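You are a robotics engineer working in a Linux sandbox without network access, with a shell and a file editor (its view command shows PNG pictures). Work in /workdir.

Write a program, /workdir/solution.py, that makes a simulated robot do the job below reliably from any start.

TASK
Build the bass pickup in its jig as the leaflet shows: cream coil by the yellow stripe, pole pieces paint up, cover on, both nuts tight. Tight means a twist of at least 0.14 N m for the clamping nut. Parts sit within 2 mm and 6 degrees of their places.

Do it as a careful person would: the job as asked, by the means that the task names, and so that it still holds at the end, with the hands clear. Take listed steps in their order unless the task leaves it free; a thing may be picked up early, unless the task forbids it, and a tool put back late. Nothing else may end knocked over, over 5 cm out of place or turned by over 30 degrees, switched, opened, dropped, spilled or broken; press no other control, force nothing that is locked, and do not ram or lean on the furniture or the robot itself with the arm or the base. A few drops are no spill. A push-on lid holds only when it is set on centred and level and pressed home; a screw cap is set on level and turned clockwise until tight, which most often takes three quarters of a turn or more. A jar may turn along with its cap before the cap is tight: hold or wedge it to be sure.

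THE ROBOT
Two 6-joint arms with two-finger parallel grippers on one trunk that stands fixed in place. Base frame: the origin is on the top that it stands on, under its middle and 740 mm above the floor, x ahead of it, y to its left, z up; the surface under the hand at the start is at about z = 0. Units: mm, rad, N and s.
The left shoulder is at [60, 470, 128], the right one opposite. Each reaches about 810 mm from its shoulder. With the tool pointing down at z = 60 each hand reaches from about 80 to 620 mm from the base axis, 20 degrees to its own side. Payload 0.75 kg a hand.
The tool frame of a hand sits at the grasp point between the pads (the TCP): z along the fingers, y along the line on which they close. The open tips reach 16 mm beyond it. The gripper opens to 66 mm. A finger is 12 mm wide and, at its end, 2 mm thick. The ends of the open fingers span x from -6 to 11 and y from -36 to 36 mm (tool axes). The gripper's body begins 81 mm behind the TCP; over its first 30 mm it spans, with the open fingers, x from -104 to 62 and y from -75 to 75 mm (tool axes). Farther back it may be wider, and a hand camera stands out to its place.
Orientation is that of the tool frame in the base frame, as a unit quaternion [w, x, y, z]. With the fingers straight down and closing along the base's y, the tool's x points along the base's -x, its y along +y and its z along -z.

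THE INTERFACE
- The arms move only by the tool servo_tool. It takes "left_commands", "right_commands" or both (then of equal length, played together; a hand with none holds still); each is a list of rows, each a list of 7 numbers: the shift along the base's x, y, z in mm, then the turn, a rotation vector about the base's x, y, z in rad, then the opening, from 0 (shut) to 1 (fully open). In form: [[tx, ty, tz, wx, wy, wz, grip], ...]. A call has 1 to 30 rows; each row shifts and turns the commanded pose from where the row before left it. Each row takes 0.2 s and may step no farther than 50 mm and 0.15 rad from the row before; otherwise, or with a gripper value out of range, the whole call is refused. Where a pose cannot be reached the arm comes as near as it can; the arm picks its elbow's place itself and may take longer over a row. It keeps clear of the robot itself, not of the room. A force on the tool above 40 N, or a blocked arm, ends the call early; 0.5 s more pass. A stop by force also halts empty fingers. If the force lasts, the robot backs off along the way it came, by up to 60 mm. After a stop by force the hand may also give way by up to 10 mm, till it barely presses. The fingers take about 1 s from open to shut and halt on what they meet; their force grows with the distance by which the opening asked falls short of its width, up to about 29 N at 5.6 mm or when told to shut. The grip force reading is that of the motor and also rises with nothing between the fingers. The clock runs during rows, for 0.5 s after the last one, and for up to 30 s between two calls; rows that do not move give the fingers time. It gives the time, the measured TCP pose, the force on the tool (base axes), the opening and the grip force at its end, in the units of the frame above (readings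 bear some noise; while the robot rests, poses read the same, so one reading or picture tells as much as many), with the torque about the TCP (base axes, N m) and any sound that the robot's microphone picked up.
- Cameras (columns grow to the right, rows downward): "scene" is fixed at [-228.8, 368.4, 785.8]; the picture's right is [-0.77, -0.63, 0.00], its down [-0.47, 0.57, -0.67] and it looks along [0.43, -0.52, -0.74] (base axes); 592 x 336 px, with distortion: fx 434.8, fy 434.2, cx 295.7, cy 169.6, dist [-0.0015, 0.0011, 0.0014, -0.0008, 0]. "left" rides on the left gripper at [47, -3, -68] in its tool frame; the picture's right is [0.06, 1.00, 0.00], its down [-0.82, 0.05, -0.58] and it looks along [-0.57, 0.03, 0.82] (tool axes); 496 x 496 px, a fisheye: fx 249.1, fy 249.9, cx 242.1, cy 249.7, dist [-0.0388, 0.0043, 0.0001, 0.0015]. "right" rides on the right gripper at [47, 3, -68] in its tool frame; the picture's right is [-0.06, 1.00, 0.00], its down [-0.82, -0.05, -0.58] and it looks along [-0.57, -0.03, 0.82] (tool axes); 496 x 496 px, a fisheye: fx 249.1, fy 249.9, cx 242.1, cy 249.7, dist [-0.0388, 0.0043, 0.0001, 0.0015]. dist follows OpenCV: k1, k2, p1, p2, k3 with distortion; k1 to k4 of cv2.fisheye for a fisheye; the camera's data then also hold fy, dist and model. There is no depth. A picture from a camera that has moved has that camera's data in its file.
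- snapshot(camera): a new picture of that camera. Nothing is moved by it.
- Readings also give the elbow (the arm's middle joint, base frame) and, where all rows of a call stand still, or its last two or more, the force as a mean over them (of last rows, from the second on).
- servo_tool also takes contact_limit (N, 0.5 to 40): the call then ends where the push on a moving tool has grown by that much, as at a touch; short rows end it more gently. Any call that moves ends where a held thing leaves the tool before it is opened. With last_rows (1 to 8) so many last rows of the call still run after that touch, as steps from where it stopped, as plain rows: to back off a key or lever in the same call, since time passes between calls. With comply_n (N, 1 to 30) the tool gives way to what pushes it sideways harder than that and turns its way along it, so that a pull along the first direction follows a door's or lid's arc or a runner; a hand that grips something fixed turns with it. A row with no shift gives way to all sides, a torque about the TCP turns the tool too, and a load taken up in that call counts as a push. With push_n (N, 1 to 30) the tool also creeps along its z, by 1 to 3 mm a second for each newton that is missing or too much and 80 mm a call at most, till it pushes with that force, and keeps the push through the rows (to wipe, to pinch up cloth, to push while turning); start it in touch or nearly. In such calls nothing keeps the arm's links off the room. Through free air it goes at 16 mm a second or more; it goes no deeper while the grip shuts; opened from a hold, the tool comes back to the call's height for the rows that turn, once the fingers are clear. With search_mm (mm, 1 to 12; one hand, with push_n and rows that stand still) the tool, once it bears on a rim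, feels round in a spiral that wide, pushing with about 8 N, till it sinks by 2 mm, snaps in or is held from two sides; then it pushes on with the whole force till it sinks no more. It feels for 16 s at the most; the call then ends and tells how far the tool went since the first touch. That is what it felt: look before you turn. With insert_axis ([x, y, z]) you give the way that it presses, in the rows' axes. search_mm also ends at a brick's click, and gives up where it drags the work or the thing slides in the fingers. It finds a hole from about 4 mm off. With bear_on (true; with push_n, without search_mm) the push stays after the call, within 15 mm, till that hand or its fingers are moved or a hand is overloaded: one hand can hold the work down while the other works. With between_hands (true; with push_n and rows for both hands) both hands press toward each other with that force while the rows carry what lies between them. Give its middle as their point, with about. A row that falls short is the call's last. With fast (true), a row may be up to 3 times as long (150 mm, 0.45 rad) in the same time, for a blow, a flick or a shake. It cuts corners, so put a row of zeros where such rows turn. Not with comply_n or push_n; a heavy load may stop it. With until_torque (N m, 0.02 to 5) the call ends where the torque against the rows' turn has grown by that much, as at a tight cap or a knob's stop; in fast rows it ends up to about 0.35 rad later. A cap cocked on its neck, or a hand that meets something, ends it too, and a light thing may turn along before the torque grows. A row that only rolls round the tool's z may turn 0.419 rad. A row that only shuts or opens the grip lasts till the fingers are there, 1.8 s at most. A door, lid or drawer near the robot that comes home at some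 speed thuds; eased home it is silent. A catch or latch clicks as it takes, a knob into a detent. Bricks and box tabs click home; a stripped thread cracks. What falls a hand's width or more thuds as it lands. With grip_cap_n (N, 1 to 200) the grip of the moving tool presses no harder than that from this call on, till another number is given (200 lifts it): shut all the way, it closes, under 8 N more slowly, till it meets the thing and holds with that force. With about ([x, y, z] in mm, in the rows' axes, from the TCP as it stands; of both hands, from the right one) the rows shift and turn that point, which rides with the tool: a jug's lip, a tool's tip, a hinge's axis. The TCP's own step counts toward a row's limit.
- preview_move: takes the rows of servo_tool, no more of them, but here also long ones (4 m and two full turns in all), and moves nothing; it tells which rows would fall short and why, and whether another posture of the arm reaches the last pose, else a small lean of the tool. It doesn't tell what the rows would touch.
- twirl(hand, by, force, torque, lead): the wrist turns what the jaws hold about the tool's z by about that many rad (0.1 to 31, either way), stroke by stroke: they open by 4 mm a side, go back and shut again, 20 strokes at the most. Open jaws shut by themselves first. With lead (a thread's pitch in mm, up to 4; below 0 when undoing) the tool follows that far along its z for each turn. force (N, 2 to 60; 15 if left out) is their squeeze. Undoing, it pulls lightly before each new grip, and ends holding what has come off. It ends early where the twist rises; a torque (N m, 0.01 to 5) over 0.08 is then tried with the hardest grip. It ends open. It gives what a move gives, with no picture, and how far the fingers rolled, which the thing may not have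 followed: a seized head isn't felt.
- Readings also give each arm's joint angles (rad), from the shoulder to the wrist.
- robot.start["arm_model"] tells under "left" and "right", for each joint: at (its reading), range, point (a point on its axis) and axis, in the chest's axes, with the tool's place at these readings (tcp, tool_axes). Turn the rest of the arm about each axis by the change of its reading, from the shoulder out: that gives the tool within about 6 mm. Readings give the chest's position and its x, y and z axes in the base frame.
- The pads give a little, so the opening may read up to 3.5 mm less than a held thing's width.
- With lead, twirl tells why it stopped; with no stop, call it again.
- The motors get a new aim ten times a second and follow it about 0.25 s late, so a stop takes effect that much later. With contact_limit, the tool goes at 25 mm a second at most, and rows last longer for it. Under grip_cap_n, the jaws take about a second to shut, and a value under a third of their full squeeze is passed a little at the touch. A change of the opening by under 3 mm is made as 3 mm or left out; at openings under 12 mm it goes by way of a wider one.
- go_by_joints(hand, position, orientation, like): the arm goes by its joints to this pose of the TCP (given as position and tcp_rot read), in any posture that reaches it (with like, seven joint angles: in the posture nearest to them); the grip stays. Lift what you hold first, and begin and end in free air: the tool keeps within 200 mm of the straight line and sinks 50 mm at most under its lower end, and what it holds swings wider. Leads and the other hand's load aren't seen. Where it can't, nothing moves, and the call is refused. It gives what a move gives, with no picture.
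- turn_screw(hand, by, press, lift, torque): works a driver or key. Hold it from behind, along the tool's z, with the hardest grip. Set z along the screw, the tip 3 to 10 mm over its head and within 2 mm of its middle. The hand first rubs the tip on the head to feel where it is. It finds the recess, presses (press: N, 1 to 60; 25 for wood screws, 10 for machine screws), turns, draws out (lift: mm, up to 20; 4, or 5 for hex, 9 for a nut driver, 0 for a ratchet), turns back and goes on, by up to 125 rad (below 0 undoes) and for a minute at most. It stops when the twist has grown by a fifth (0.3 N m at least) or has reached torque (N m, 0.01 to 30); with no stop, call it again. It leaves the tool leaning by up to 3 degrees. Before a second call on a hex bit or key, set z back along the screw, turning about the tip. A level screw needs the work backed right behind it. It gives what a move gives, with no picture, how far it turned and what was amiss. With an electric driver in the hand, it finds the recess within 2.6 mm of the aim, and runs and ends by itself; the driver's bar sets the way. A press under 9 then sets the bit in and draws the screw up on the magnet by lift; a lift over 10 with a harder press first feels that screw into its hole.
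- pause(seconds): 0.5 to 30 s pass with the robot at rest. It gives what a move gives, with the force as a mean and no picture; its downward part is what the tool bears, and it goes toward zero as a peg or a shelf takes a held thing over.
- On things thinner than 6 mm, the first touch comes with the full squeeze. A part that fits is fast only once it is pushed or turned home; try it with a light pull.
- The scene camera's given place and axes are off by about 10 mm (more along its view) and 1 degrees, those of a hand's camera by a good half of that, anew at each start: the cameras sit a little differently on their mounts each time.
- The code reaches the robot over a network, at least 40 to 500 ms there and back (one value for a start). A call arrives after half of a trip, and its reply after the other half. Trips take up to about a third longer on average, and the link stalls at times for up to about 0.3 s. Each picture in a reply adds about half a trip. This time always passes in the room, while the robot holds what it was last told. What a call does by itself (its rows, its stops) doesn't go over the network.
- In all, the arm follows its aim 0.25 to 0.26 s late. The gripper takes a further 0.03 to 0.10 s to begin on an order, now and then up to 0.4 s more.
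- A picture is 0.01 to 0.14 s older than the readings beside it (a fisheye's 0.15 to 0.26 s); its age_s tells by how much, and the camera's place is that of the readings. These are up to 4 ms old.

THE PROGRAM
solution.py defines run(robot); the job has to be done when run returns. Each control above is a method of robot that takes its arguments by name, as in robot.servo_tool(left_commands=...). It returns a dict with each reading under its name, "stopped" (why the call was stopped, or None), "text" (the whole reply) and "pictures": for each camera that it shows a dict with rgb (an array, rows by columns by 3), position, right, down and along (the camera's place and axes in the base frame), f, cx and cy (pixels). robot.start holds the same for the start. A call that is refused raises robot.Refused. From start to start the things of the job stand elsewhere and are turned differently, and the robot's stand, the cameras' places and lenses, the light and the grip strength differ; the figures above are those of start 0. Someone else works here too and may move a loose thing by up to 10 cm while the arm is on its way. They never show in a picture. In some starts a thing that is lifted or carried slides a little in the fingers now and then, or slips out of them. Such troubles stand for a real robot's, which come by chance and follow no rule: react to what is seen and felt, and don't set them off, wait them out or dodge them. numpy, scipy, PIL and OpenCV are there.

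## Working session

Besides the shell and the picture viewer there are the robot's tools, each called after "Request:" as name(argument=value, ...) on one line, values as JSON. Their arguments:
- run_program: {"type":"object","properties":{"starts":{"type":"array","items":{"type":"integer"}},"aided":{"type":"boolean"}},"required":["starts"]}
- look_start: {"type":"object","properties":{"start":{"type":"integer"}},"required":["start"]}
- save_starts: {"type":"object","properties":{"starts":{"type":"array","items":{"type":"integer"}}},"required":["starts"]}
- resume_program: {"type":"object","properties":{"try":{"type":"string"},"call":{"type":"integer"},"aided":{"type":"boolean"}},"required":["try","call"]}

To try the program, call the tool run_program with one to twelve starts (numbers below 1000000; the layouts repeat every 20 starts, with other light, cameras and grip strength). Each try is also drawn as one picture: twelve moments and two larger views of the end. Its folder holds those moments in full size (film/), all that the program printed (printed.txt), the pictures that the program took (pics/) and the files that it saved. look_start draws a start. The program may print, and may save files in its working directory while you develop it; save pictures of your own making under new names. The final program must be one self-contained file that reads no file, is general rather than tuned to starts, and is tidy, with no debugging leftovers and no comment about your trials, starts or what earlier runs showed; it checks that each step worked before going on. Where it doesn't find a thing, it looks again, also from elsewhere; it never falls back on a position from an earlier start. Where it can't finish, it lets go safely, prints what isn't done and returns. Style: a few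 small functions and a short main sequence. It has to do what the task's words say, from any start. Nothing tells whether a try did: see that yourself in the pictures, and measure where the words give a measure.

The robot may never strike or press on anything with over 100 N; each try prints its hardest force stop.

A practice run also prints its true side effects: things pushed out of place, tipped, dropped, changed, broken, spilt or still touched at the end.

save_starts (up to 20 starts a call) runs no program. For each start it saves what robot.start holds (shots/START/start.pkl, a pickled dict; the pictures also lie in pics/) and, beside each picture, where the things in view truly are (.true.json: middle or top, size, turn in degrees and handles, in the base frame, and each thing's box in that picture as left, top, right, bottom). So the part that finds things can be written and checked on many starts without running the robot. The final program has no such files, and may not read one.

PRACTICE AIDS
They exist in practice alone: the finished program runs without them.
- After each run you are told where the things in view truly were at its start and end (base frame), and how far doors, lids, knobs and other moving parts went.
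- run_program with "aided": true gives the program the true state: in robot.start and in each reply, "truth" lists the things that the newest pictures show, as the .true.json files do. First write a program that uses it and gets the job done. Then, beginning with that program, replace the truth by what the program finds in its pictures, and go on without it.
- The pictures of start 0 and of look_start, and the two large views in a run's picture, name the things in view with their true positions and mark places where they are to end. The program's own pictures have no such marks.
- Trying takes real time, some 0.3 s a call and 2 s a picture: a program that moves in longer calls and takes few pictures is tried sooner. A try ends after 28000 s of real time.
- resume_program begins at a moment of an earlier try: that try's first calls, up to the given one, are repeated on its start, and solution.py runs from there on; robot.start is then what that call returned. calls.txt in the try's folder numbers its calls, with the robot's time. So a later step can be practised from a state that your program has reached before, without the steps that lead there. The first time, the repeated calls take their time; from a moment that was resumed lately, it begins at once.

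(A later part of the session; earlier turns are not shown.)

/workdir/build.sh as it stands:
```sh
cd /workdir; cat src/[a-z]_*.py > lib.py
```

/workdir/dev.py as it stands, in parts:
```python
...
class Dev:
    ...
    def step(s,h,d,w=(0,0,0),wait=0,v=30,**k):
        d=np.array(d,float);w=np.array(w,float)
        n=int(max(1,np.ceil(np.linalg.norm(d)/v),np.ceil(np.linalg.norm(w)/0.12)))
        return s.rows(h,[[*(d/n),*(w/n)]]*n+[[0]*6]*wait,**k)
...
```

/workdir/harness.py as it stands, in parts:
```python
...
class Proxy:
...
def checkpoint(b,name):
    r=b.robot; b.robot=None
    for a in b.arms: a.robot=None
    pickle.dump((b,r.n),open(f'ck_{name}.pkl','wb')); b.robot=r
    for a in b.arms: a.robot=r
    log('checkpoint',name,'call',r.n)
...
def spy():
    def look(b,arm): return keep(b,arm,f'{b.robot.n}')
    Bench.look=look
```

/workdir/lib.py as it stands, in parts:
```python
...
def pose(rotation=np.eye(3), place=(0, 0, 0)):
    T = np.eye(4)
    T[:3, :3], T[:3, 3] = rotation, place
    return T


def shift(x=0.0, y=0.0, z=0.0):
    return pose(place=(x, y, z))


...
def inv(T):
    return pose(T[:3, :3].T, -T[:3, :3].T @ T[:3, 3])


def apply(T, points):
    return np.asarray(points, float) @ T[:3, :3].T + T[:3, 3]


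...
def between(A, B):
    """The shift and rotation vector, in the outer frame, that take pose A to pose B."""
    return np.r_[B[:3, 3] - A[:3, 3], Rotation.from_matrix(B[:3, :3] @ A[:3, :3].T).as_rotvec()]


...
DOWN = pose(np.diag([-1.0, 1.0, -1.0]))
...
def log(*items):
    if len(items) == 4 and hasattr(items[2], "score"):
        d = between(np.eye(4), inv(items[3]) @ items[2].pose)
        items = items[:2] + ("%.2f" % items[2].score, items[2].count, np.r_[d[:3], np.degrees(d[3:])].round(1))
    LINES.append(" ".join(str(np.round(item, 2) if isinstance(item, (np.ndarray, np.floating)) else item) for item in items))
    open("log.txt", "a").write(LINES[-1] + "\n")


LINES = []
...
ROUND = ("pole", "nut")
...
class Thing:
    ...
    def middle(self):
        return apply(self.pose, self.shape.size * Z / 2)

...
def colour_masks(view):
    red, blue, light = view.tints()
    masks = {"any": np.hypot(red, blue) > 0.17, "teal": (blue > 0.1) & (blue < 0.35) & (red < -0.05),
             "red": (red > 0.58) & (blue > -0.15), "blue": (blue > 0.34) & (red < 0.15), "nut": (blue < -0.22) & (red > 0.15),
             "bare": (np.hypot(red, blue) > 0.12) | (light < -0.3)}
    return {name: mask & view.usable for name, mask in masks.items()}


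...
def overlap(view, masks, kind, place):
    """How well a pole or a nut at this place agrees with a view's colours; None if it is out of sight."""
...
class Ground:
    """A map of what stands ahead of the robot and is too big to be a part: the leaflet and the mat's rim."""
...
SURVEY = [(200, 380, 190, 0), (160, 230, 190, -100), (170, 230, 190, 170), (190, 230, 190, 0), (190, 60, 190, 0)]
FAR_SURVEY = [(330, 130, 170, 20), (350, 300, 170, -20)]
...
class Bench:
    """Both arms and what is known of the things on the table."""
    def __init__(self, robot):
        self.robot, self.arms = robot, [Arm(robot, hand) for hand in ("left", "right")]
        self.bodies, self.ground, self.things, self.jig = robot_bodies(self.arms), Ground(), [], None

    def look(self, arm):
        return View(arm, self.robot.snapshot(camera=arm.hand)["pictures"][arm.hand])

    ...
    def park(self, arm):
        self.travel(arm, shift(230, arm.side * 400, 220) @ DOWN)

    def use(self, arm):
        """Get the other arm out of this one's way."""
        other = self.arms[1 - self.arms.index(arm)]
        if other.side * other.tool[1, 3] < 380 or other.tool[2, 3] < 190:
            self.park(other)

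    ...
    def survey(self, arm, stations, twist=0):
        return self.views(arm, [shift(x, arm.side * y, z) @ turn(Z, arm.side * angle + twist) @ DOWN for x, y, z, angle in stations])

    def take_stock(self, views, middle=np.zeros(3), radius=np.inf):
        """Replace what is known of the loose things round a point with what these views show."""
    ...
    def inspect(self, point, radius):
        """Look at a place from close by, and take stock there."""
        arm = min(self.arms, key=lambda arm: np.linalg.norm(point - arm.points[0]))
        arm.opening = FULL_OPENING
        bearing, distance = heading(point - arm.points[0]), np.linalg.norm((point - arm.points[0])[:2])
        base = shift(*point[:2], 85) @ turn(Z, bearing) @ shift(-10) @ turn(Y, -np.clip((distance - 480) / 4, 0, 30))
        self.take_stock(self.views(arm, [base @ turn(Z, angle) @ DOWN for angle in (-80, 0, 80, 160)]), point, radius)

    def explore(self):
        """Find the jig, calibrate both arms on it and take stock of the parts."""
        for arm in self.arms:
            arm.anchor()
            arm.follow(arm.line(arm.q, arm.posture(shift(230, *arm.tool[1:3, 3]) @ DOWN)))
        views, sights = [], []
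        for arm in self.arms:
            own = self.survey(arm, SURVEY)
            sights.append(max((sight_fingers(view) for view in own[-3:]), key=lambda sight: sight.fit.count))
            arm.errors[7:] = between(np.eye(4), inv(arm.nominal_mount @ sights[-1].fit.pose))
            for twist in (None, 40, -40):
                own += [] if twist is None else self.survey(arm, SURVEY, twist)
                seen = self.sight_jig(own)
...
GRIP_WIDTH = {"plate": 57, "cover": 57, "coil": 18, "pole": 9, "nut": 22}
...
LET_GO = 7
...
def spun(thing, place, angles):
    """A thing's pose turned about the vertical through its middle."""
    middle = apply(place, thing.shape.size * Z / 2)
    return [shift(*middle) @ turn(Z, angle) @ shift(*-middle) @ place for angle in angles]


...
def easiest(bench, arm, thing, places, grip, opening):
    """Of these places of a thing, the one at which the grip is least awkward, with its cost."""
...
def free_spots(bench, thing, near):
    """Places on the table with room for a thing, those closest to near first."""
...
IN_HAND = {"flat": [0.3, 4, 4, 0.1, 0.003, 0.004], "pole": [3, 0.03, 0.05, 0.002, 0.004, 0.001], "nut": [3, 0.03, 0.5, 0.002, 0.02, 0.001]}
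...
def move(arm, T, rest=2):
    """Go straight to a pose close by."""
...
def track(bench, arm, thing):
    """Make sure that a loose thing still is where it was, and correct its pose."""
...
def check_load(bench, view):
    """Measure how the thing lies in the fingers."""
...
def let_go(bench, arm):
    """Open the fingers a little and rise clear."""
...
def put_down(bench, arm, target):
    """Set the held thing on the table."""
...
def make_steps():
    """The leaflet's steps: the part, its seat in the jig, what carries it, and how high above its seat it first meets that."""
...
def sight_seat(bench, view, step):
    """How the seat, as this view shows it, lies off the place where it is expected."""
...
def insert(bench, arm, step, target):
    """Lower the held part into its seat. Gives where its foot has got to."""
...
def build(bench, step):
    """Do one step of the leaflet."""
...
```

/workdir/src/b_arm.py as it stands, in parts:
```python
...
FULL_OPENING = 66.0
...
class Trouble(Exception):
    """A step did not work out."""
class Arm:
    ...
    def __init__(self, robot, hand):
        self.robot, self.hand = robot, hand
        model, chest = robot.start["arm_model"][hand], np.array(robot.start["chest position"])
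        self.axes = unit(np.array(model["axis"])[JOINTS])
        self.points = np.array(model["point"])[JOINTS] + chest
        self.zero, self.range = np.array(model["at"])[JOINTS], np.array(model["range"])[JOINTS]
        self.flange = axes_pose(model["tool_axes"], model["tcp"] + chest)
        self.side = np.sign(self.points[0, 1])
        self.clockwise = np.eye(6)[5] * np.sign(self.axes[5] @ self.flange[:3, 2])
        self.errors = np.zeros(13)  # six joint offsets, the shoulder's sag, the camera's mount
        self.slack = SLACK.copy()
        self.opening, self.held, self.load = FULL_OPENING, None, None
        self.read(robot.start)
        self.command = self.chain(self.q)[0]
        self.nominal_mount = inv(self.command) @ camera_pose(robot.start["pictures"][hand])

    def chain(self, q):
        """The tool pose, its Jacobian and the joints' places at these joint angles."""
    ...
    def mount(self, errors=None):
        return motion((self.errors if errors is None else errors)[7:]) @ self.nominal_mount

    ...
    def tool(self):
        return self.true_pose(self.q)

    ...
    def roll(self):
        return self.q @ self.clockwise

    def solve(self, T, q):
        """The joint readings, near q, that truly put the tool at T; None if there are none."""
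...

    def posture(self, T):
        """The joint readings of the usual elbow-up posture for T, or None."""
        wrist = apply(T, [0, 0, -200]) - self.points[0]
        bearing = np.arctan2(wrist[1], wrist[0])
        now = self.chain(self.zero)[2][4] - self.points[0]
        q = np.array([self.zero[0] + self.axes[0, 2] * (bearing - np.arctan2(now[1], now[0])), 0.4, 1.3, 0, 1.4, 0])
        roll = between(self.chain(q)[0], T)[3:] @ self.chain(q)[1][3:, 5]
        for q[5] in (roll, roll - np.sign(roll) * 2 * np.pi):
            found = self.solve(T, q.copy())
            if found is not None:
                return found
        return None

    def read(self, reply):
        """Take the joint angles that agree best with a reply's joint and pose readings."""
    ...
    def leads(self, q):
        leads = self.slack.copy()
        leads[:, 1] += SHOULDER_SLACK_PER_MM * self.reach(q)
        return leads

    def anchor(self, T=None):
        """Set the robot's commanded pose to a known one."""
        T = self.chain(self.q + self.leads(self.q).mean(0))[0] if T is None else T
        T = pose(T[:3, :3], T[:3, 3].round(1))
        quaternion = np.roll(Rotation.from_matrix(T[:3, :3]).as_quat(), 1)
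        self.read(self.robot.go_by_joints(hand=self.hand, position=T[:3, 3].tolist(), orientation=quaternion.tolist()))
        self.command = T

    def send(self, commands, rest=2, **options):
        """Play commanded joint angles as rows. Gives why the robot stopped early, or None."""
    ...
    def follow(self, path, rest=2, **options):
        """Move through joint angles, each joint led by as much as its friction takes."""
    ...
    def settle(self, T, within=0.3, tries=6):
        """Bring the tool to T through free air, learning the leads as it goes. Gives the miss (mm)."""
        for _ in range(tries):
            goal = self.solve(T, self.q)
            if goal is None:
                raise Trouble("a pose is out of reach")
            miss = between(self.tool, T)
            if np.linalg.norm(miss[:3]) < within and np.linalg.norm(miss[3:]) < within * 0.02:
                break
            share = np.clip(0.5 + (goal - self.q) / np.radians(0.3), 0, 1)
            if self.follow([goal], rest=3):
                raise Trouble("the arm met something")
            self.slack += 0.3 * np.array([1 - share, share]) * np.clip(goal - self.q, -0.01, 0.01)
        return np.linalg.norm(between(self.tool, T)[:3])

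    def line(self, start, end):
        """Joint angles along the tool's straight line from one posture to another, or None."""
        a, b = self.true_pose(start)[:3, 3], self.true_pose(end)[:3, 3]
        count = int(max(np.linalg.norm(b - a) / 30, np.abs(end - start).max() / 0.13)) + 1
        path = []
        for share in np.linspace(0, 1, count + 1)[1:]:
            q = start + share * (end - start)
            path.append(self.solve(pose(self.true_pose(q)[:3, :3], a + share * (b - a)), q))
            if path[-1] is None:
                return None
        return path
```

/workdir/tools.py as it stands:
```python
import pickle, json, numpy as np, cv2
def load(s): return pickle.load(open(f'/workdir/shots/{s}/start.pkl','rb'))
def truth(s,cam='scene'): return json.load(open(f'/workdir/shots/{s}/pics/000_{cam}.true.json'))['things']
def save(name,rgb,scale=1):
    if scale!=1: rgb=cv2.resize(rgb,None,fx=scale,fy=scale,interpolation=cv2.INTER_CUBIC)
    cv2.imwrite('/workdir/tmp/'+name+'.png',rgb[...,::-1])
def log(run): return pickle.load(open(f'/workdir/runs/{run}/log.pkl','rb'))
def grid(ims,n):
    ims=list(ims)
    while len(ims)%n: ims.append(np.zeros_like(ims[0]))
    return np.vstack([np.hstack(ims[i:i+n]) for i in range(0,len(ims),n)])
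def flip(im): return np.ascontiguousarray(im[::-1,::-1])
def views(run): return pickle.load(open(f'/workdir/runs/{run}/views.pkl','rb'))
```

```bash
cd /workdir; cat src/h_handling.py; cat harness.py
```

```text
# -------------------------------------------------------- taking and putting

# How far a thing's pose may be off (mm, rad; in its own frame) in the fingers, and once built in.
IN_HAND = {"flat": [0.3, 4, 4, 0.1, 0.003, 0.004], "pole": [3, 0.03, 0.05, 0.002, 0.004, 0.001], "nut": [3, 0.03, 0.5, 0.002, 0.02, 0.001]}
SHOULDER, WRIST = np.eye(6)[1], np.array([0, 0, 0, 1, 1, 0])
DIP = 4.0
THREAD_TOP, TURNING_HEIGHT = 38.0, 69.5  # where a nut's foot meets the thread; where the fingertips just clear the cover
TIGHT = 0.22  # the twist to be read: the 0.14 N m asked for and the wrist's own friction
SEATED = [[0.7, 0.7, 3, 0.03, 0.03, 0.02], [0.5, 0.5, 3, 0.004, 0.004, 0.001]]
JIG_PLAY, BUILT_IN = [5, 5, 3, 0.004, 0.004, 0.03], [1, 1, 0.1, 0.002, 0.002, 0.02]


def refit(bench, view, thing, start, play, reaches=(8, 5, 3, 2, 2)):
    """Fit a thing near start, in the base frame, minding what else stands in the view."""
    to_camera, held = inv(view.camera), view.arm.held
    if held is not None:
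        held.pose = view.tool @ view.arm.load
    others = [(other.shape, to_camera @ other.pose) for other in bench.things
              if other is not thing and np.linalg.norm(other.middle - thing.middle) < 130]
    fit = view.fit(thing.shape, to_camera @ start, play, reaches, others)
    return fit._replace(pose=view.camera @ fit.pose)


def move(arm, T, rest=2):
    """Go straight to a pose close by."""
    goal = arm.solve(T, arm.q)
    path = None if goal is None else arm.line(arm.q, goal)
    why = "a pose is out of reach" if path is None else arm.follow(path, rest)
    if why:
        raise Trouble(why)


def set_jaws(arm, opening):
    arm.opening = opening
    arm.send([], rest=1)
    arm.send([], rest=2)


def track(bench, arm, thing):
    """Make sure that a loose thing still is where it was, and correct its pose."""
    view = bench.look(arm)
    starts = [shift(x, y) @ thing.pose for x, y in ((0, 0), (4, 0), (-4, 0), (0, 4), (0, -4))]
    fit = max((refit(bench, view, thing, start, play_of(thing.name, start)) for start in starts), key=lambda fit: fit.count)
    log("track", thing.kind, fit, thing.pose)
    there = fit.score > 0.6 and fit.count > 0.3 * len(thing.shape.points)
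    if thing.name in ROUND:
        there = fit.score > 0.4 and (overlap(view, colour_masks(view), thing.kind, fit.pose) or 0) > 0.45
    if not there:
        raise Trouble(f"the {thing.name} is no longer where it was")
    thing.pose = fit.pose


def take(bench, thing, plan):
    """Grip a loose thing as planned."""
    arm, thing.pose = plan.arm, plan.source
    bench.use(arm)
    arm.opening = GRIP_OPENING[thing.name]
    bench.travel(arm, bench.above(arm, thing.pose @ plan.grip))
    arm.send([], rest=2)
    track(bench, arm, thing)
    tips = apply(thing.pose @ plan.grip, finger_slices(arm.opening, 1, 2)[0])[:, 2].min()
    arm.settle(shift(z=thing.top + 4 - tips) @ thing.pose @ plan.grip, within=1, tries=3)
    track(bench, arm, thing)
    if arm.settle(thing.pose @ plan.grip, within=0.5, tries=4) > 2.5:
        raise Trouble(f"the fingers did not get down round the {thing.name}")
    set_jaws(arm, 0)
    if abs(arm.width + 1 - GRIP_WIDTH[thing.name]) > 2:
        raise Trouble(f"the fingers missed the {thing.name}")
    arm.held, arm.load = thing, squared(inv(arm.tool) @ thing.pose, inv(plan.grip))
    arm.taken = arm.load


def squared(load, planned):
    """A pose in the tool frame, centred and lined up as the pads do it."""
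    step = between(planned, load) * [1, 0, 1, 0, 1, 0]
    return shift(*step[:3]) @ pose(motion(step)[:3, :3] @ planned[:3, :3], planned[:3, 3])


def check_load(bench, view):
    """Measure how the thing lies in the fingers."""
    arm, usable = view.arm, view.usable
    thing = arm.held
    if arm.width < GRIP_WIDTH[thing.name] - 4:
        raise Trouble(f"the {thing.name} slipped out of the fingers")
    view.usable = view.rim if thing.name == "pole" else usable
    start, play = inv(arm.mount()) @ arm.taken, IN_HAND.get(thing.name, IN_HAND["flat"])
    fit = view.fit(thing.shape, start, play)
    view.usable = usable
    log("load", thing.kind, fit, start)
    if fit.score < 0.3:
        raise Trouble(f"the {thing.name} has shifted in the fingers")
    arm.load = arm.mount() @ fit.pose


def let_go(bench, arm):
    """Open the fingers a little and rise clear."""
    if arm.held is not None:
        arm.held.pose = arm.tool @ arm.load
    arm.held = None
    set_jaws(arm, min(max(arm.width + 1 + LET_GO, 16), FULL_OPENING))
    move(arm, bench.above(arm, arm.tool), rest=4)


def lower(arm, T, floor):
    """Sink toward T in short steps, till the tool is at most floor above it or is held up. Gives its height over T."""
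    aim = height = (arm.tool - T)[2, 3]
    while aim > floor and height - aim < 3.5:
        aim = max(aim - 5.5, floor)
        move(arm, shift(z=aim) @ T, rest=3)
        height = (arm.tool - T)[2, 3]
        log("  lower", round(aim, 1), (arm.tool - T)[:3, 3])
    return height


def put_down(bench, arm, target):
    """Set the held thing on the table."""
    bench.travel(arm, bench.above(arm, target @ inv(arm.load)))
    arm.send([], rest=2)
    check_load(bench, bench.look(arm))
    arm.settle(shift(z=5) @ target @ inv(arm.load), within=1, tries=3)
    lower(arm, target @ inv(arm.load), -1.5)
    thing = arm.held
    let_go(bench, arm)
    thing.pose = shift(*(thing.pose - target)[:2, 3]) @ target


def swung(arm, q, z):
    """The posture q with the shoulder alone turned to put the tool at the height z."""
    return q + SHOULDER * (z - arm.true_pose(q)[2, 3]) / arm.chain(q)[1][2, 1]


def line_up(arm, T):
    """Hover so that the shoulder's arc, the arm's steadiest move, leads down through T."""
    hover = arm.true_pose(swung(arm, arm.solve(T, arm.q), T[2, 3] + 3.5))
    for count in range(8):
        miss = (arm.true_pose(swung(arm, arm.q, T[2, 3])) - T)[:2, 3]
        if np.linalg.norm(miss) < 0.25 + 0.05 * count and abs((arm.tool - hover)[2, 3]) < 2:
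            break
        arm.settle(hover, within=0, tries=1)
    log("  lined up", count, miss, (arm.tool - T)[2, 3])


def dip(arm, T):
    """Swing down a little past T, where a part meets its opening, and stir it there till it sinks. Gives whether it did."""
    leads = arm.leads(arm.q)
    command = swung(arm, arm.q, T[2, 3] - DIP) + np.where(SHOULDER, leads[1], leads.mean(0))
    arm.send([command], rest=3)
    log("  dip", (arm.tool - T)[:3, 3], np.array(arm.reply[arm.hand + "_ft_force"]))
    sideways = np.linalg.pinv(arm.chain(arm.q)[1][:2] * WRIST)
    for radius in (1.5, 2.2, 2.9, 3.6):
        if (arm.tool - T)[2, 3] < 1.5 - DIP:
            break
        arm.send([command + sideways @ (radius * way[:2]) for way in circle(9)], rest=2)
        log("  stir", radius, (arm.tool - T)[:3, 3], np.array(arm.reply[arm.hand + "_ft_force"]))
    return (arm.tool - T)[2, 3] < 1.5 - DIP


def wind(arm, angle, height=None, **options):
    """Roll the wrist alone, clockwise, the shoulder bearing down toward a height if one is given. Gives why it stopped, or None."""
    leads = arm.leads(arm.q)
    command = arm.q + leads.mean(0) if height is None else swung(arm, arm.q, height) + np.where(SHOULDER, leads[1], leads.mean(0))
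    return arm.send([command + arm.clockwise * part for part in np.linspace(0, angle, int(abs(angle) / 0.135) + 2)[1:]], **options)


def roll_span(bench, arm):
    """The least and the greatest roll that the wrist reaches from here with the gripper clear of the surroundings."""
    ends = []
    for way in BOTH:
        q, step = arm.q, 0.2 * way * arm.clockwise
        while way * (q @ arm.clockwise) < 2.6 and bench.margins(arm.true_pose(q + step), arm.opening)[1:].min() > 1:
            q = q + step
        ends.append(q @ arm.clockwise)
    return ends


def twist(arm):
    return arm.reply[arm.hand + "_ft_torque"][2]


def grip_head(arm, axis, roll):
    """Open the fingers, roll the wrist to this angle and grip the nut's head afresh."""
    set_jaws(arm, GRIP_WIDTH["nut"] + 10)
    wind(arm, roll - arm.roll)
    arm.settle(shift(*axis) @ turn(Z, heading(-arm.tool[:3, 0])) @ DOWN, within=0.8, tries=3)
    set_jaws(arm, 0)
    if abs(arm.width + 1 - GRIP_WIDTH["nut"]) > 2:
        raise Trouble("the nut is not on its stud")


def nip_up(arm):
    """Turn on in small steps while the twist grows, short of where the pads slip. Gives the greatest twist (N m)."""
    twists = []
    while len(twists) < 6 and max(twists, default=0) < TIGHT + 0.05:
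        wind(arm, 0.09, TURNING_HEIGHT)
        twists.append(twist(arm))
    log("  nip", np.array(twists), arm.tool[:3, 3])
    return max(twists)


def screw_down(bench, arm, stud):
    """Turn a nut that sits on its stud down, stroke by stroke, till it is tight."""
    axis, (first, last), turned = np.r_[stud[:2], TURNING_HEIGHT], roll_span(bench, arm), 0
    while turned < 65 and last - first > 0.9:
        pressing = 2 * (turned < 14)
        grip_head(arm, axis + pressing * Z, first)
        stopped = False
        while arm.roll < last - 0.2 and not stopped:
            stopped = wind(arm, min(last - arm.roll, 1.6), TURNING_HEIGHT, until_torque=0.08) or twist(arm) > 0.15
        turned += max(arm.roll - first, 1)
        log("  stroke", round(turned, 1), arm.tool[:3, 3], twist(arm), arm.width, bool(stopped), arm.reply[arm.hand + "_ft_force"])
        if stopped:
            grip_head(arm, axis, min(arm.roll, last - 0.6))
            if nip_up(arm) >= TIGHT:
                return
    raise Trouble("the nut does not get tight")


# ------------------------------------------------------------------ building

Step = collections.namedtuple("Step", "kind seat base entry")


def make_steps():
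    """The leaflet's steps: the part, its seat in the jig, what carries it, and how high above its seat it first meets that."""
    deck = BLOCK_TOP + PLATE_TOP
    sides = {"cream": -COIL_X, "black": COIL_X}
    return ([Step("plate", shift(z=BLOCK_TOP), ["jig"], STUD_TOP - BLOCK_TOP)]
            + [Step(coil, shift(x, 0, deck), ["plate"], 7) for coil, x in sides.items()]
            + [Step(paint, shift(sides[coil], y, deck), [coil], COIL_TOP) for paint, coil in (("blue", "black"), ("red", "cream"))
               for y in HOLE_YS]
            + [Step("cover", shift(z=deck), ["jig", "cream", "black"], STUD_TOP - deck)]
            + [Step("nut", shift(0, end * STUD_Y, THREAD_TOP), ["jig"], STUD_TOP - THREAD_TOP) for end in BOTH])


def sight_seat(bench, view, step):
    """How the seat, as this view shows it, lies off the place where it is expected."""
    fit = refit(bench, view, bench.jig, bench.jig.pose, JIG_PLAY)
    log("jig", "", fit, bench.jig.pose)
    if fit.count < 25 or fit.score < 0.55:
        raise Trouble("the jig can't be made out")
    drift, offsets = fit.pose @ inv(bench.jig.pose), []
    for thing in bench.things:
        if thing is bench.jig and "jig" in step.base:
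            offsets.append(between(thing.pose @ step.seat, drift @ thing.pose @ step.seat))
        elif thing.done and thing.kind in step.base:
            fit = refit(bench, view, thing, drift @ thing.pose, BUILT_IN, (4, 3, 2, 2))
            log("base", thing.kind, fit, drift @ thing.pose)
            carried = (fit.pose if fit.score > 0.55 and fit.count > 25 else drift @ thing.pose) @ inv(thing.pose)
            offsets.append(between(bench.jig.pose @ step.seat, carried @ bench.jig.pose @ step.seat))
    return np.mean(offsets, 0)


def aim(bench, arm, step, target):
    """Bring the held part right over its seat. Gives the tool pose at which it is seated."""
    wide, offsets = GRIP_WIDTH[arm.held.name] > 30, []
    for side in (55, -55) if wide else (0,):
        T = bench.above(arm, target @ shift(side) @ inv(arm.load))
        if side == 0 or arm.posture(T) is not None and bench.margins(T, arm.width).min() > 1:
            bench.travel(arm, T)
            arm.send([], rest=2)
            view = bench.look(arm)
            check_load(bench, view)
            offsets.append(sight_seat(bench, view, step))
    if not offsets:
        raise Trouble("the jig can't be looked at")
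    seat = displaced(target, np.mean(offsets, 0))
    bench.travel(arm, bench.above(arm, seat @ inv(arm.load)))
    arm.settle(shift(z=step.entry + 4) @ seat @ inv(arm.load), within=0.6, tries=2)
    view = bench.look(arm)
    check_load(bench, view)
    seat = seat if wide else displaced(target, sight_seat(bench, view, step))
    return seat @ inv(arm.load)


def insert(bench, arm, step, target):
    """Lower the held part into its seat. Gives where its foot has got to."""
    for _ in range(3):
        T = aim(bench, arm, step, target)
        line_up(arm, shift(z=step.entry) @ T)
        if dip(arm, shift(z=step.entry) @ T):
            T[:2, 3] = arm.tool[:2, 3]
            if lower(arm, T, -2.5) < 3.5:
                return apply(T @ arm.load, np.zeros(3))
        move(arm, bench.above(arm, arm.tool))
    raise Trouble(f"the {arm.held.name} would not go into its seat")


def choose(bench, step):
    """The part that serves a step best, and its next move."""
    parts = [thing for thing in bench.things if thing.kind == step.kind and not thing.done]
    plans = [(part, next_move(bench, part, bench.jig.pose @ step.seat)) for part in [part for part in parts if part.upright] or parts]
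    part, plan = min(plans, key=lambda option: option[1].cost, default=(None, None))
    if plan is None or plan.arm is None:
        raise Trouble(f"no {step.kind} part is in sight and in reach")
    return part, plan


def fetch(bench, step):
    """Get a part for this step into a hand, the right way up. Gives the move that seats it."""
    for _ in range(4):
        part, plan = choose(bench, step)
        if not part.upright:
            bench.inspect(part.middle, 25)
            part, plan = choose(bench, step)
        log("FETCH", step.kind, plan.arm.hand, round(plan.cost, 1), part.middle, part.pose[:3, 2], "to", plan.target[:3, 3], "lean", round(np.degrees(np.arccos(-(plan.source @ plan.grip)[2, 2]))))
        take(bench, part, plan)
        if bench.jig.covers(plan.target[:3, 3], 0):
            return plan
        put_down(bench, plan.arm, plan.target)
    raise Trouble(f"the {step.kind} part could not be brought into a good position")


def check_seated(bench, arm, step, part):
    """See from above that a part sits where it should."""
    view = bench.look(arm)
    jig = refit(bench, view, bench.jig, bench.jig.pose, JIG_PLAY)
    seat = jig.pose @ inv(bench.jig.pose) @ part.pose
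    fit = refit(bench, view, part, seat, SEATED[part.name in ROUND], (5, 3, 2, 2))
    off = np.linalg.norm(apply(fit.pose, part.shape.corners) - apply(seat, part.shape.corners), axis=1).max()
    log("seated", part.kind, fit, seat)
    log("   off", off, "jig", jig.score, jig.count, overlap(view, colour_masks(view), part.kind, fit.pose) if part.name in ROUND else "")


def build(bench, step):
    """Do one step of the leaflet."""
    plan = fetch(bench, step)
    arm, part = plan.arm, plan.arm.held
    foot = insert(bench, arm, step, plan.target)
    if part.name == "nut":
        arm.held = None
        screw_down(bench, arm, foot)
    let_go(bench, arm)
    part.pose = shift(z=-5 * (part.name == "nut")) @ plan.target
    check_seated(bench, arm, step, part)
    part.done = True
import sys,time,pickle,os,copy; sys.path.insert(0,'/workdir')
import lib
from lib import *
np.set_printoptions(precision=2,suppress=True,linewidth=200)
class Proxy:
    def __init__(s,robot,n=0): s.robot=robot; s.start=robot.start; s.Refused=robot.Refused; s.n=n; s.truth=None; s.last=None
    def __getattr__(s,name):
        f=getattr(s.robot,name)
        def call(**k):
            r=f(**k); s.n+=1; s.truth=r.get('truth',s.truth)
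            if r.get('stopped'): print(f'  [call {s.n}] {name} stopped:',r['stopped'][:150])
            if name=='snapshot': s.last=r
            return r
        return call
def checkpoint(b,name):
    r=b.robot; b.robot=None
    for a in b.arms: a.robot=None
    pickle.dump((b,r.n),open(f'ck_{name}.pkl','wb')); b.robot=r
    for a in b.arms: a.robot=r
    log('checkpoint',name,'call',r.n)
def restore(robot,path):
    b,n=pickle.load(open('/workdir/runs/'+path,'rb')); b.robot=Proxy(robot,n)
    for a in b.arms: a.robot=b.robot
    for a in b.arms: a.clockwise=np.eye(6)[5]*np.sign(a.axes[5]@a.flange[:3,2])
    for t in b.things: t.shape=SHAPES[t.name]
    return b
def describe(b): print(' '.join(f"{t.kind}{'' if t.upright else '~'}{t.middle[:2].round().astype(int).tolist()}".replace(' ','') for t in b.things))
LOG=[]
def keep(b,arm,tag):
    r=b.robot.snapshot(camera=arm.hand); pic=r['pictures'][arm.hand]
    LOG.append(dict(tag=tag,hand=arm.hand,q=arm.q.copy(),width=arm.width,pic=pic,truth=r.get('truth'),errors=arm.errors.copy(),
        grip=arm.load,taken=getattr(arm,'taken',None),held=None if arm.held is None else b.things.index(arm.held),things=[(t.kind,t.pose.copy(),t.done) for t in b.things]))
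    pickle.dump(LOG.pop(),open('log.pkl','ab')); keep.n+=1; LINES.append(''); open('log.txt','a').write(f'[{keep.n-1}] '); return View(arm,pic)
keep.n=0
def relive(b,e):
    a=b.arms[e['hand']=='right']; a.q=e['q']; a.width=e['width']; a.errors=e['errors']; a.load=e['grip']; a.taken=e.get('taken'); b.things=[]
    for k,T,d in e['things']: b.things.append(Thing(k,T)); b.things[-1].done=d
    b.jig=b.things[0]; a.held=None if e['held'] is None else b.things[e['held']]
    return a,View(a,e['pic'])
def six(T):
    d=between(np.eye(4),T); return np.r_[d[:3],np.degrees(d[3:])]
def spy():
    def look(b,arm): return keep(b,arm,f'{b.robot.n}')
    Bench.look=look
```

```bash
cd /workdir; cat solution.py; for d in runs/033_start1 runs/033_start2 runs/041_start2 runs/031_start0; do echo $d; ls -la --time-style=full-iso $d | awk '{print $7,$9}' | sort | sed -n '2,4p;$p'; tail -1 $d/calls.txt | cut -c1-150; done; sed -n 120,134p runs/031_start0/calls.txt | cut -c1-220; tail -8 runs/031_start0/log.txt; du -sh runs; df -h /workdir | tail -1
```

```text
import sys; sys.path.insert(0,'/workdir')
from harness import *
spy()
def run(robot):
    b=restore(robot,'040_start2/ck_on.pkl'); g=lib.grip_head; arm=b.arms[0]
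    def gh(arm,axis,roll):
        g(arm,axis,roll); b.look(arm); log([(t['centre'],t['yaw'],t['tilt']) for t in b.robot.truth if 'nut' in t['name'] and t['centre'][1]>0],arm.tool[:3,3],arm.tool[:2,2])
    lib.grip_head=gh
    screw_down(b,arm,b.axis); let_go(b,arm); b.look(arm)
runs/033_start1
00:00:00.000000000 calls.txt
00:00:00.000000000 film.png
19:38:14.846006412 solution.py
21:04:44.778721564 ..
455 679.0 s snapshot
runs/033_start2
00:00:00.000000000 calls.txt
00:00:00.000000000 film.png
19:38:14.972046533 solution.py
21:04:44.778721564 ..
439 743.5 s snapshot
runs/041_start2
00:00:00.000000000 calls.txt
00:00:00.000000000 film.png
21:04:44.778721564 ..
21:18:59.506757615 .
922 1703.6 s snapshot
runs/031_start0
00:00:00.000000000 calls.txt
00:00:00.000000000 film.png
19:32:46.331518911 solution.py
21:04:44.778721564 ..
131 225.7 s go_by_joints
120 210.3 s snapshot
121 212.1 s servo_tool
122 212.2 s snapshot
123 213.7 s servo_tool
124 215.4 s servo_tool
125 217.0 s servo_tool
126 218.7 s servo_tool
127 219.9 s servo_tool
128 221.0 s servo_tool
129 222.5 s servo_tool
130 224.8 s servo_tool
131 225.7 s go_by_joints
  lower 0.0 [ 0.15 -0.82  0.61]
  lower -2.5 [ 0.13 -0.74  0.6 ]
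[pic 29 call 117]
STEP 1 cream left 8.0 call 117
[pic 30 call 120]
track cream 1.00 134 [ 0.   1.5 -0.3 -0.1  0.  -0.2]
[pic 31 call 122]
track cream 0.96 128 [ 0.1 -0.  -0.2 -0.1  0.   0.1]
1.3G	runs
/dev/vda        252G  2.7G   79G   4% /
```

```bash
cd /workdir; grep -h -A1 "seated" runs/033_start1/log.txt runs/033_start2/log.txt runs/041_start2/log.txt | grep -v '^--' | cut -c1-140 | paste - - | head -40; cat show.py v.py
```

```text
import sys
from harness import *
from tools import save,grid,flip
from off import overlay
class R: start=None; Refused=Exception
def bench(path='016_start0/ck_explored.pkl'):
    b=restore(R,path)
    for a in b.arms: a.load=None
    return b
def logof(run):
    f=open(f'/workdir/runs/{run}/log.pkl','rb'); L=[]
    while f.peek(1): e=pickle.load(f); L+=e if isinstance(e,list) else [e]
    return L
if __name__=='__main__':
    L=logof(sys.argv[1]); idx=[int(i) for i in sys.argv[2].split(',')]; ims=[]
    for i in idx:
        im=flip(L[i]['pic']['rgb']); cv2.putText(im,f"{i} {L[i]['tag']}",(4,16),0,.55,(255,255,0),1,cv2.LINE_AA); ims.append(im)
    save('s',grid(ims,min(3,len(ims))))
def crop(v,rgb,P,extra=None,r=45,sc=5):
    c=v.project(apply(inv(v.camera),[P]))[0]
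    M=np.array([[-sc,0,(c[0]+r)*sc],[0,-sc,(c[1]+r)*sc]],float)
    im=cv2.warpAffine(rgb,M,(2*r*sc,2*r*sc),flags=cv2.INTER_CUBIC)
    if extra is not None and len(extra):
        for p in v.project(apply(inv(v.camera),extra)): cv2.circle(im,tuple(np.int32((M@[*p,1])*16).tolist()),22,(255,0,255),-1,cv2.LINE_AA,4)
    return im
def shown(v,shape,T):
    eye=apply(inv(T),v.camera[:3,3]); P,_=shape.edges(eye); return apply(T,P[~shape.hides(eye,P)])
def gam(im,g=.6): return (255*(im/255.)**g).astype(np.uint8)
"""python v.py RUN i,j [kind]: picture and crop with the nearest thing of that kind drawn"""
from show import *
run=sys.argv[1]; b=bench('033_start1/ck_s11.pkl' if len(sys.argv)<5 else sys.argv[4]); L=logof(run); ims=[]; kind=sys.argv[3]
for i in map(int,sys.argv[2].split(',')):
    a,v=relive(b,L[i]); rgb=L[i]['pic']['rgb']
    if a.held is not None: a.held.pose=a.tool@a.load
    n=min([t for t in b.things if kind in(t.kind,t.name)],key=lambda t:np.linalg.norm(t.middle-a.tool[:3,3]))
    im=flip(rgb); cv2.putText(im,str(i),(4,16),0,.55,(255,255,0),1,cv2.LINE_AA)
    ims.append(np.vstack([im,crop(v,rgb,n.middle,shown(v,n.shape,n.pose),r=62,sc=4)]))
save('s',np.hstack(ims))
```

```bash
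cd /workdir; python - <<'E'
import re
def sub(path, old, new, count=1):
    s=open(path).read(); assert old in s, (path, old); open(path,'w').write(s.replace(old,new,count))
sub('src/b_arm.py','''        T = pose(T[:3, :3], T[:3, 3].round(1))
        quaternion = np.roll(Rotation.from_matrix(T[:3, :3]).as_quat(), 1)
        self.read(self.robot.go_by_joints(hand=self.hand, position=T[:3, 3].tolist(), orientation=quaternion.tolist()))
        self.command = T
''','''        self.command = pose(T[:3, :3], T[:3, 3].round(1))
        quaternion = np.roll(Rotation.from_matrix(T[:3, :3]).as_quat(), 1).tolist()
        try:
            self.read(self.robot.go_by_joints(hand=self.hand, position=self.command[:3, 3].tolist(), orientation=quaternion))
        except self.robot.Refused as refusal:
            raise Trouble(str(refusal)) from refusal
''')
sub('src/b_arm.py','''    def anchor(self, T=None):
        """Set the robot's commanded pose to a known one."""
        T = self.chain(self.q + self.leads(self.q).mean(0))[0] if T is None else T
''','''    def anchor(self):
        """Set the robot's commanded pose to a known one that holds the arm where it is."""
        T = self.chain(self.q + self.leads(self.q).mean(0))[0]
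''')
sub('src/b_arm.py','''    def posture(self, T):''','''    def nearby(self, T):
        """The joint readings for a pose close by."""
        q = self.solve(T, self.q)
        if q is None:
            raise Trouble("a pose is out of reach")
        return q

    def posture(self, T):''')
sub('src/b_arm.py','''            goal = self.solve(T, self.q)
            if goal is None:
                raise Trouble("a pose is out of reach")
            miss = between(self.tool, T)
''','''            goal, miss = self.nearby(T), between(self.tool, T)
''')
sub('src/b_arm.py','''    def line(self, start, end):''','''    def move(self, T, rest=2):
        """Go straight to a pose close by."""
        path = self.line(self.q, self.nearby(T))
        why = "a pose is out of reach" if path is None else self.follow(path, rest)
        if why:
            raise Trouble(why)

    def set_jaws(self, opening):
        self.opening = opening
        self.send([], rest=1)
        self.send([], rest=2)

    def line(self, start, end):''')
s=open('src/h_handling.py').read()
a=s.index('def move(arm'); b=s.index('def track(')
s=s[:a]+s[b:]
s=re.sub(r'(?<![\w.])move\(arm, ','arm.move(',s); s=re.sub(r'(?<![\w.])set_jaws\(arm, ','arm.set_jaws(',s)
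s=s.replace('arm.solve(T, arm.q), T[2, 3] + 3.5','arm.nearby(T), T[2, 3] + 3.5')
a=s.index('def check_load'); b=s.index('def let_go')
s=s[:a]+'''def holding(arm):
    return arm.held is not None and arm.width > GRIP_WIDTH[arm.held.name] - 4


def measure_load(view):
    """Measure how the thing lies in the fingers. Gives whether that is still about as it was taken."""
    arm, usable = view.arm, view.usable
    thing = arm.held
    if not holding(arm):
        raise Trouble(f"the {thing.name} slipped out of the fingers")
    view.usable = view.rim if thing.name == "pole" else usable
    start, play = inv(arm.mount()) @ arm.taken, IN_HAND.get(thing.name, IN_HAND["flat"])
    fit = view.fit(thing.shape, start, play)
    view.usable = usable
    log("load", thing.kind, fit, start)
    arm.load = arm.mount() @ fit.pose if fit.score > 0.3 else arm.taken
    return fit.score > 0.3


def look_with_load(bench, arm):
    view = bench.look(arm)
    if not measure_load(view):
        raise Trouble(f"the {arm.held.name} has shifted in the fingers")
    return view


'''+s[b:]
s=s.replace('check_load(bench, bench.look(arm))','measure_load(bench.look(arm))')
s=s.replace('''            view = bench.look(arm)
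            check_load(bench, view)
            offsets.append(sight_seat(bench, view, step))
''','''            offsets.append(sight_seat(bench, look_with_load(bench, arm), step))
''')
s=s.replace('''    view = bench.look(arm)
    check_load(bench, view)
''','''    view = look_with_load(bench, arm)
''')
s=s.replace('''    arm.taken = arm.load
''','''    arm.taken, arm.source = arm.load, thing.pose
''')
s=s.replace('''overlap(view, colour_masks(view), part.kind, fit.pose) if part.name in ROUND else "")
''','''overlap(view, colour_masks(view), part.kind, fit.pose) if part.name in ROUND else "")
    if fit.score < 0.3 or off > 4:
        raise Trouble(f"the {part.name} does not sit in its place")
''')
s=s.replace('turned < 65','turned < 80')
open('src/h_handling.py','w').write(s)

sub('src/f_bench.py','''        other = self.arms[1 - self.arms.index(arm)]
''','''        self.working, other = arm, self.arms[1 - self.arms.index(arm)]
''')
sub('src/f_bench.py','''Ground(), [], None
''','''Ground(), [], None
        self.working = self.arms[0]
''')
sub('src/f_bench.py','''base = shift(*point[:2], 85) @''','''base = shift(*point[:2], 75 + 0.4 * radius) @''')
sub('src/f_bench.py','''    def explore(self):''','''    def search(self, twist):
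        """Look over the whole table again."""
        self.take_stock([view for arm in self.arms for view in self.survey(arm, SURVEY + FAR_SURVEY, twist)])

    def explore(self):''')
sub('src/f_bench.py','''            arm.follow(arm.line(arm.q, arm.posture(shift(230, *arm.tool[1:3, 3]) @ DOWN)))''','''            arm.move(shift(230, *arm.tool[1:3, 3]) @ DOWN)''')
sub('src/b_arm.py','''self.opening, self.held, self.load = FULL_OPENING, None, None''','''self.opening, self.held = FULL_OPENING, None
        self.load = self.taken = self.source = None  # the held thing's pose: in the fingers now, when taken, and on the table''')
open('src/i_main.py','w').write('''

def unload(bench, arm):
    """Rise clear, and set down what the hand still holds the way it lay before."""
    if not holding(arm):
        bench.things = [thing for thing in bench.things if thing is not arm.held]
        arm.held = None
        return let_go(bench, arm)
    thing, corners = arm.held, apply(arm.source, arm.held.shape.corners)
    rest = shift(*-corners.mean(0)[:2], -corners[:, 2].min()) @ arm.source
    places = [T for spot in free_spots(bench, thing, arm.tool[:3, 3])[:10] for T in spun(thing, spot @ rest, range(0, 360, 45))]
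    place = easiest(bench, arm, thing, places, inv(arm.taken), GRIP_WIDTH[thing.name] + LET_GO)[1]
    put_down(bench, arm, arm.source if place is None or thing.name == "plate" else place)


def recover(bench, step, twist):
    """After a mishap: empty the hand and look round the spot, then everywhere if no part for the step is there."""
    unload(bench, bench.working)
    bench.inspect(bench.working.tool[:3, 3], 130)
    if not any(thing.kind == step.kind and not thing.done for thing in bench.things):
        bench.search(twist)


def persist(bench, step):
    """Do a step, trying anew after each mishap."""
    for twist in (None, 0, 40, -40, 80, -80, 20):
        try:
            if twist is not None:
                recover(bench, step, twist)
            return build(bench, step)
        except Trouble as trouble:
            last = trouble
            log("TROUBLE", trouble)
    raise last


def withdraw(bench):
    """Let go of whatever is held and take both hands away from the work."""
    for action in (lambda: holding(bench.working) and unload(bench, bench.working), lambda: let_go(bench, bench.working),
                   lambda: bench.park(bench.working)):
        try:
            action()
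        except Trouble as trouble:
            print("While withdrawing:", trouble)


def run(robot):
    bench, steps = Bench(robot), make_steps()
    try:
        bench.explore()
        while steps:
            persist(bench, steps[0])
            steps.pop(0)
    except Trouble as trouble:
        print(f"Stopped because {trouble}. Not built in:", ", ".join(step.kind for step in steps))
    withdraw(bench)
''')
E
sh build.sh
cat >> harness.py <<'E'
def truth_line(T,kind=None):
    return ' '.join(f"{t['name'].replace(' ','_')}{np.round(t['centre']).astype(int).tolist()}t{round(t.get('tilt',0))}".replace(' ','') for t in T or [] if 'centre' in t and (kind is None or kind in t['name']))
def instrument():
    spy(); build,recover,explore,inspect,search=lib.build,lib.recover,Bench.explore,Bench.inspect,Bench.search
    def stock(b): log('STOCK',' '.join(f"{t.kind}{'' if t.upright else '~'}{t.middle.round().astype(int).tolist()}".replace(' ','') for t in b.things if not t.done))
    def b2(b,step):
        build(b,step); checkpoint(b,f"s{sum(t.done for t in b.things)-4}")
    def r2(b,step,twist):
        print('T',step.kind,b.robot.n,LINES[-1][8:70]); checkpoint(b,f't{b.robot.n}'); recover(b,step,twist)
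    def e2(b): explore(b); stock(b); checkpoint(b,'explored')
    def i2(b,p,r): inspect(b,p,r); stock(b)
    def s2(b,t): search(b,t); stock(b)
    lib.build,lib.recover,Bench.explore,Bench.inspect,Bench.search=b2,r2,e2,i2,s2
E
cat > solution.py <<'E'
import sys; sys.path.insert(0,'/workdir')
import harness, lib
harness.instrument()
def run(robot):
    lib.run(harness.Proxy(robot))
E
python -c "import solution"; python -m pyflakes lib.py 2>&1 | head; python - <<'E'
import pickle
f=open('/workdir/runs/041_start2/log.pkl','rb'); e=pickle.load(f); print(e['truth'][:3])
E
ls -la --time-style=full-iso runs/03[3-5]*/solution.py
```

```text
python3.13: No module named pyflakes
[{'name': 'pickup baseplate', 'centre': [163.0, -1.0, 32.0], 'size': [146.0, 57.0, 8.0], 'yaw': -90.0, 'tilt': 0, 'foot_top_z': [28.0, 36.0]}, {'name': 'pickup coil', 'centre': [146.0, 0.0, 36.0], 'size': [92.0, 18.0, 12.0], 'yaw': 90.0, 'tilt': 0, 'foot_top_z': [30.0, 42.0]}, {'name': 'pole piece', 'centre': [146.0, 28.0, 40.0], 'size': [10.0, 10.0, 20.0], 'yaw': -105.0, 'tilt': 4, 'foot_top_z': [30.0, 51.0]}]
-rw-r--r-- 1 agent agent 613 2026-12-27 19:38:14.846006412 +0000 runs/033_start1/solution.py
-rw-r--r-- 1 agent agent 613 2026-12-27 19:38:14.972046533 +0000 runs/033_start2/solution.py
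-rw-r--r-- 1 agent agent 702 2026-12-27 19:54:11.038473124 +0000 runs/034_start1/solution.py
-rw-r--r-- 1 agent agent 702 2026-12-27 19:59:27.849944185 +0000 runs/035_start1/solution.py
```

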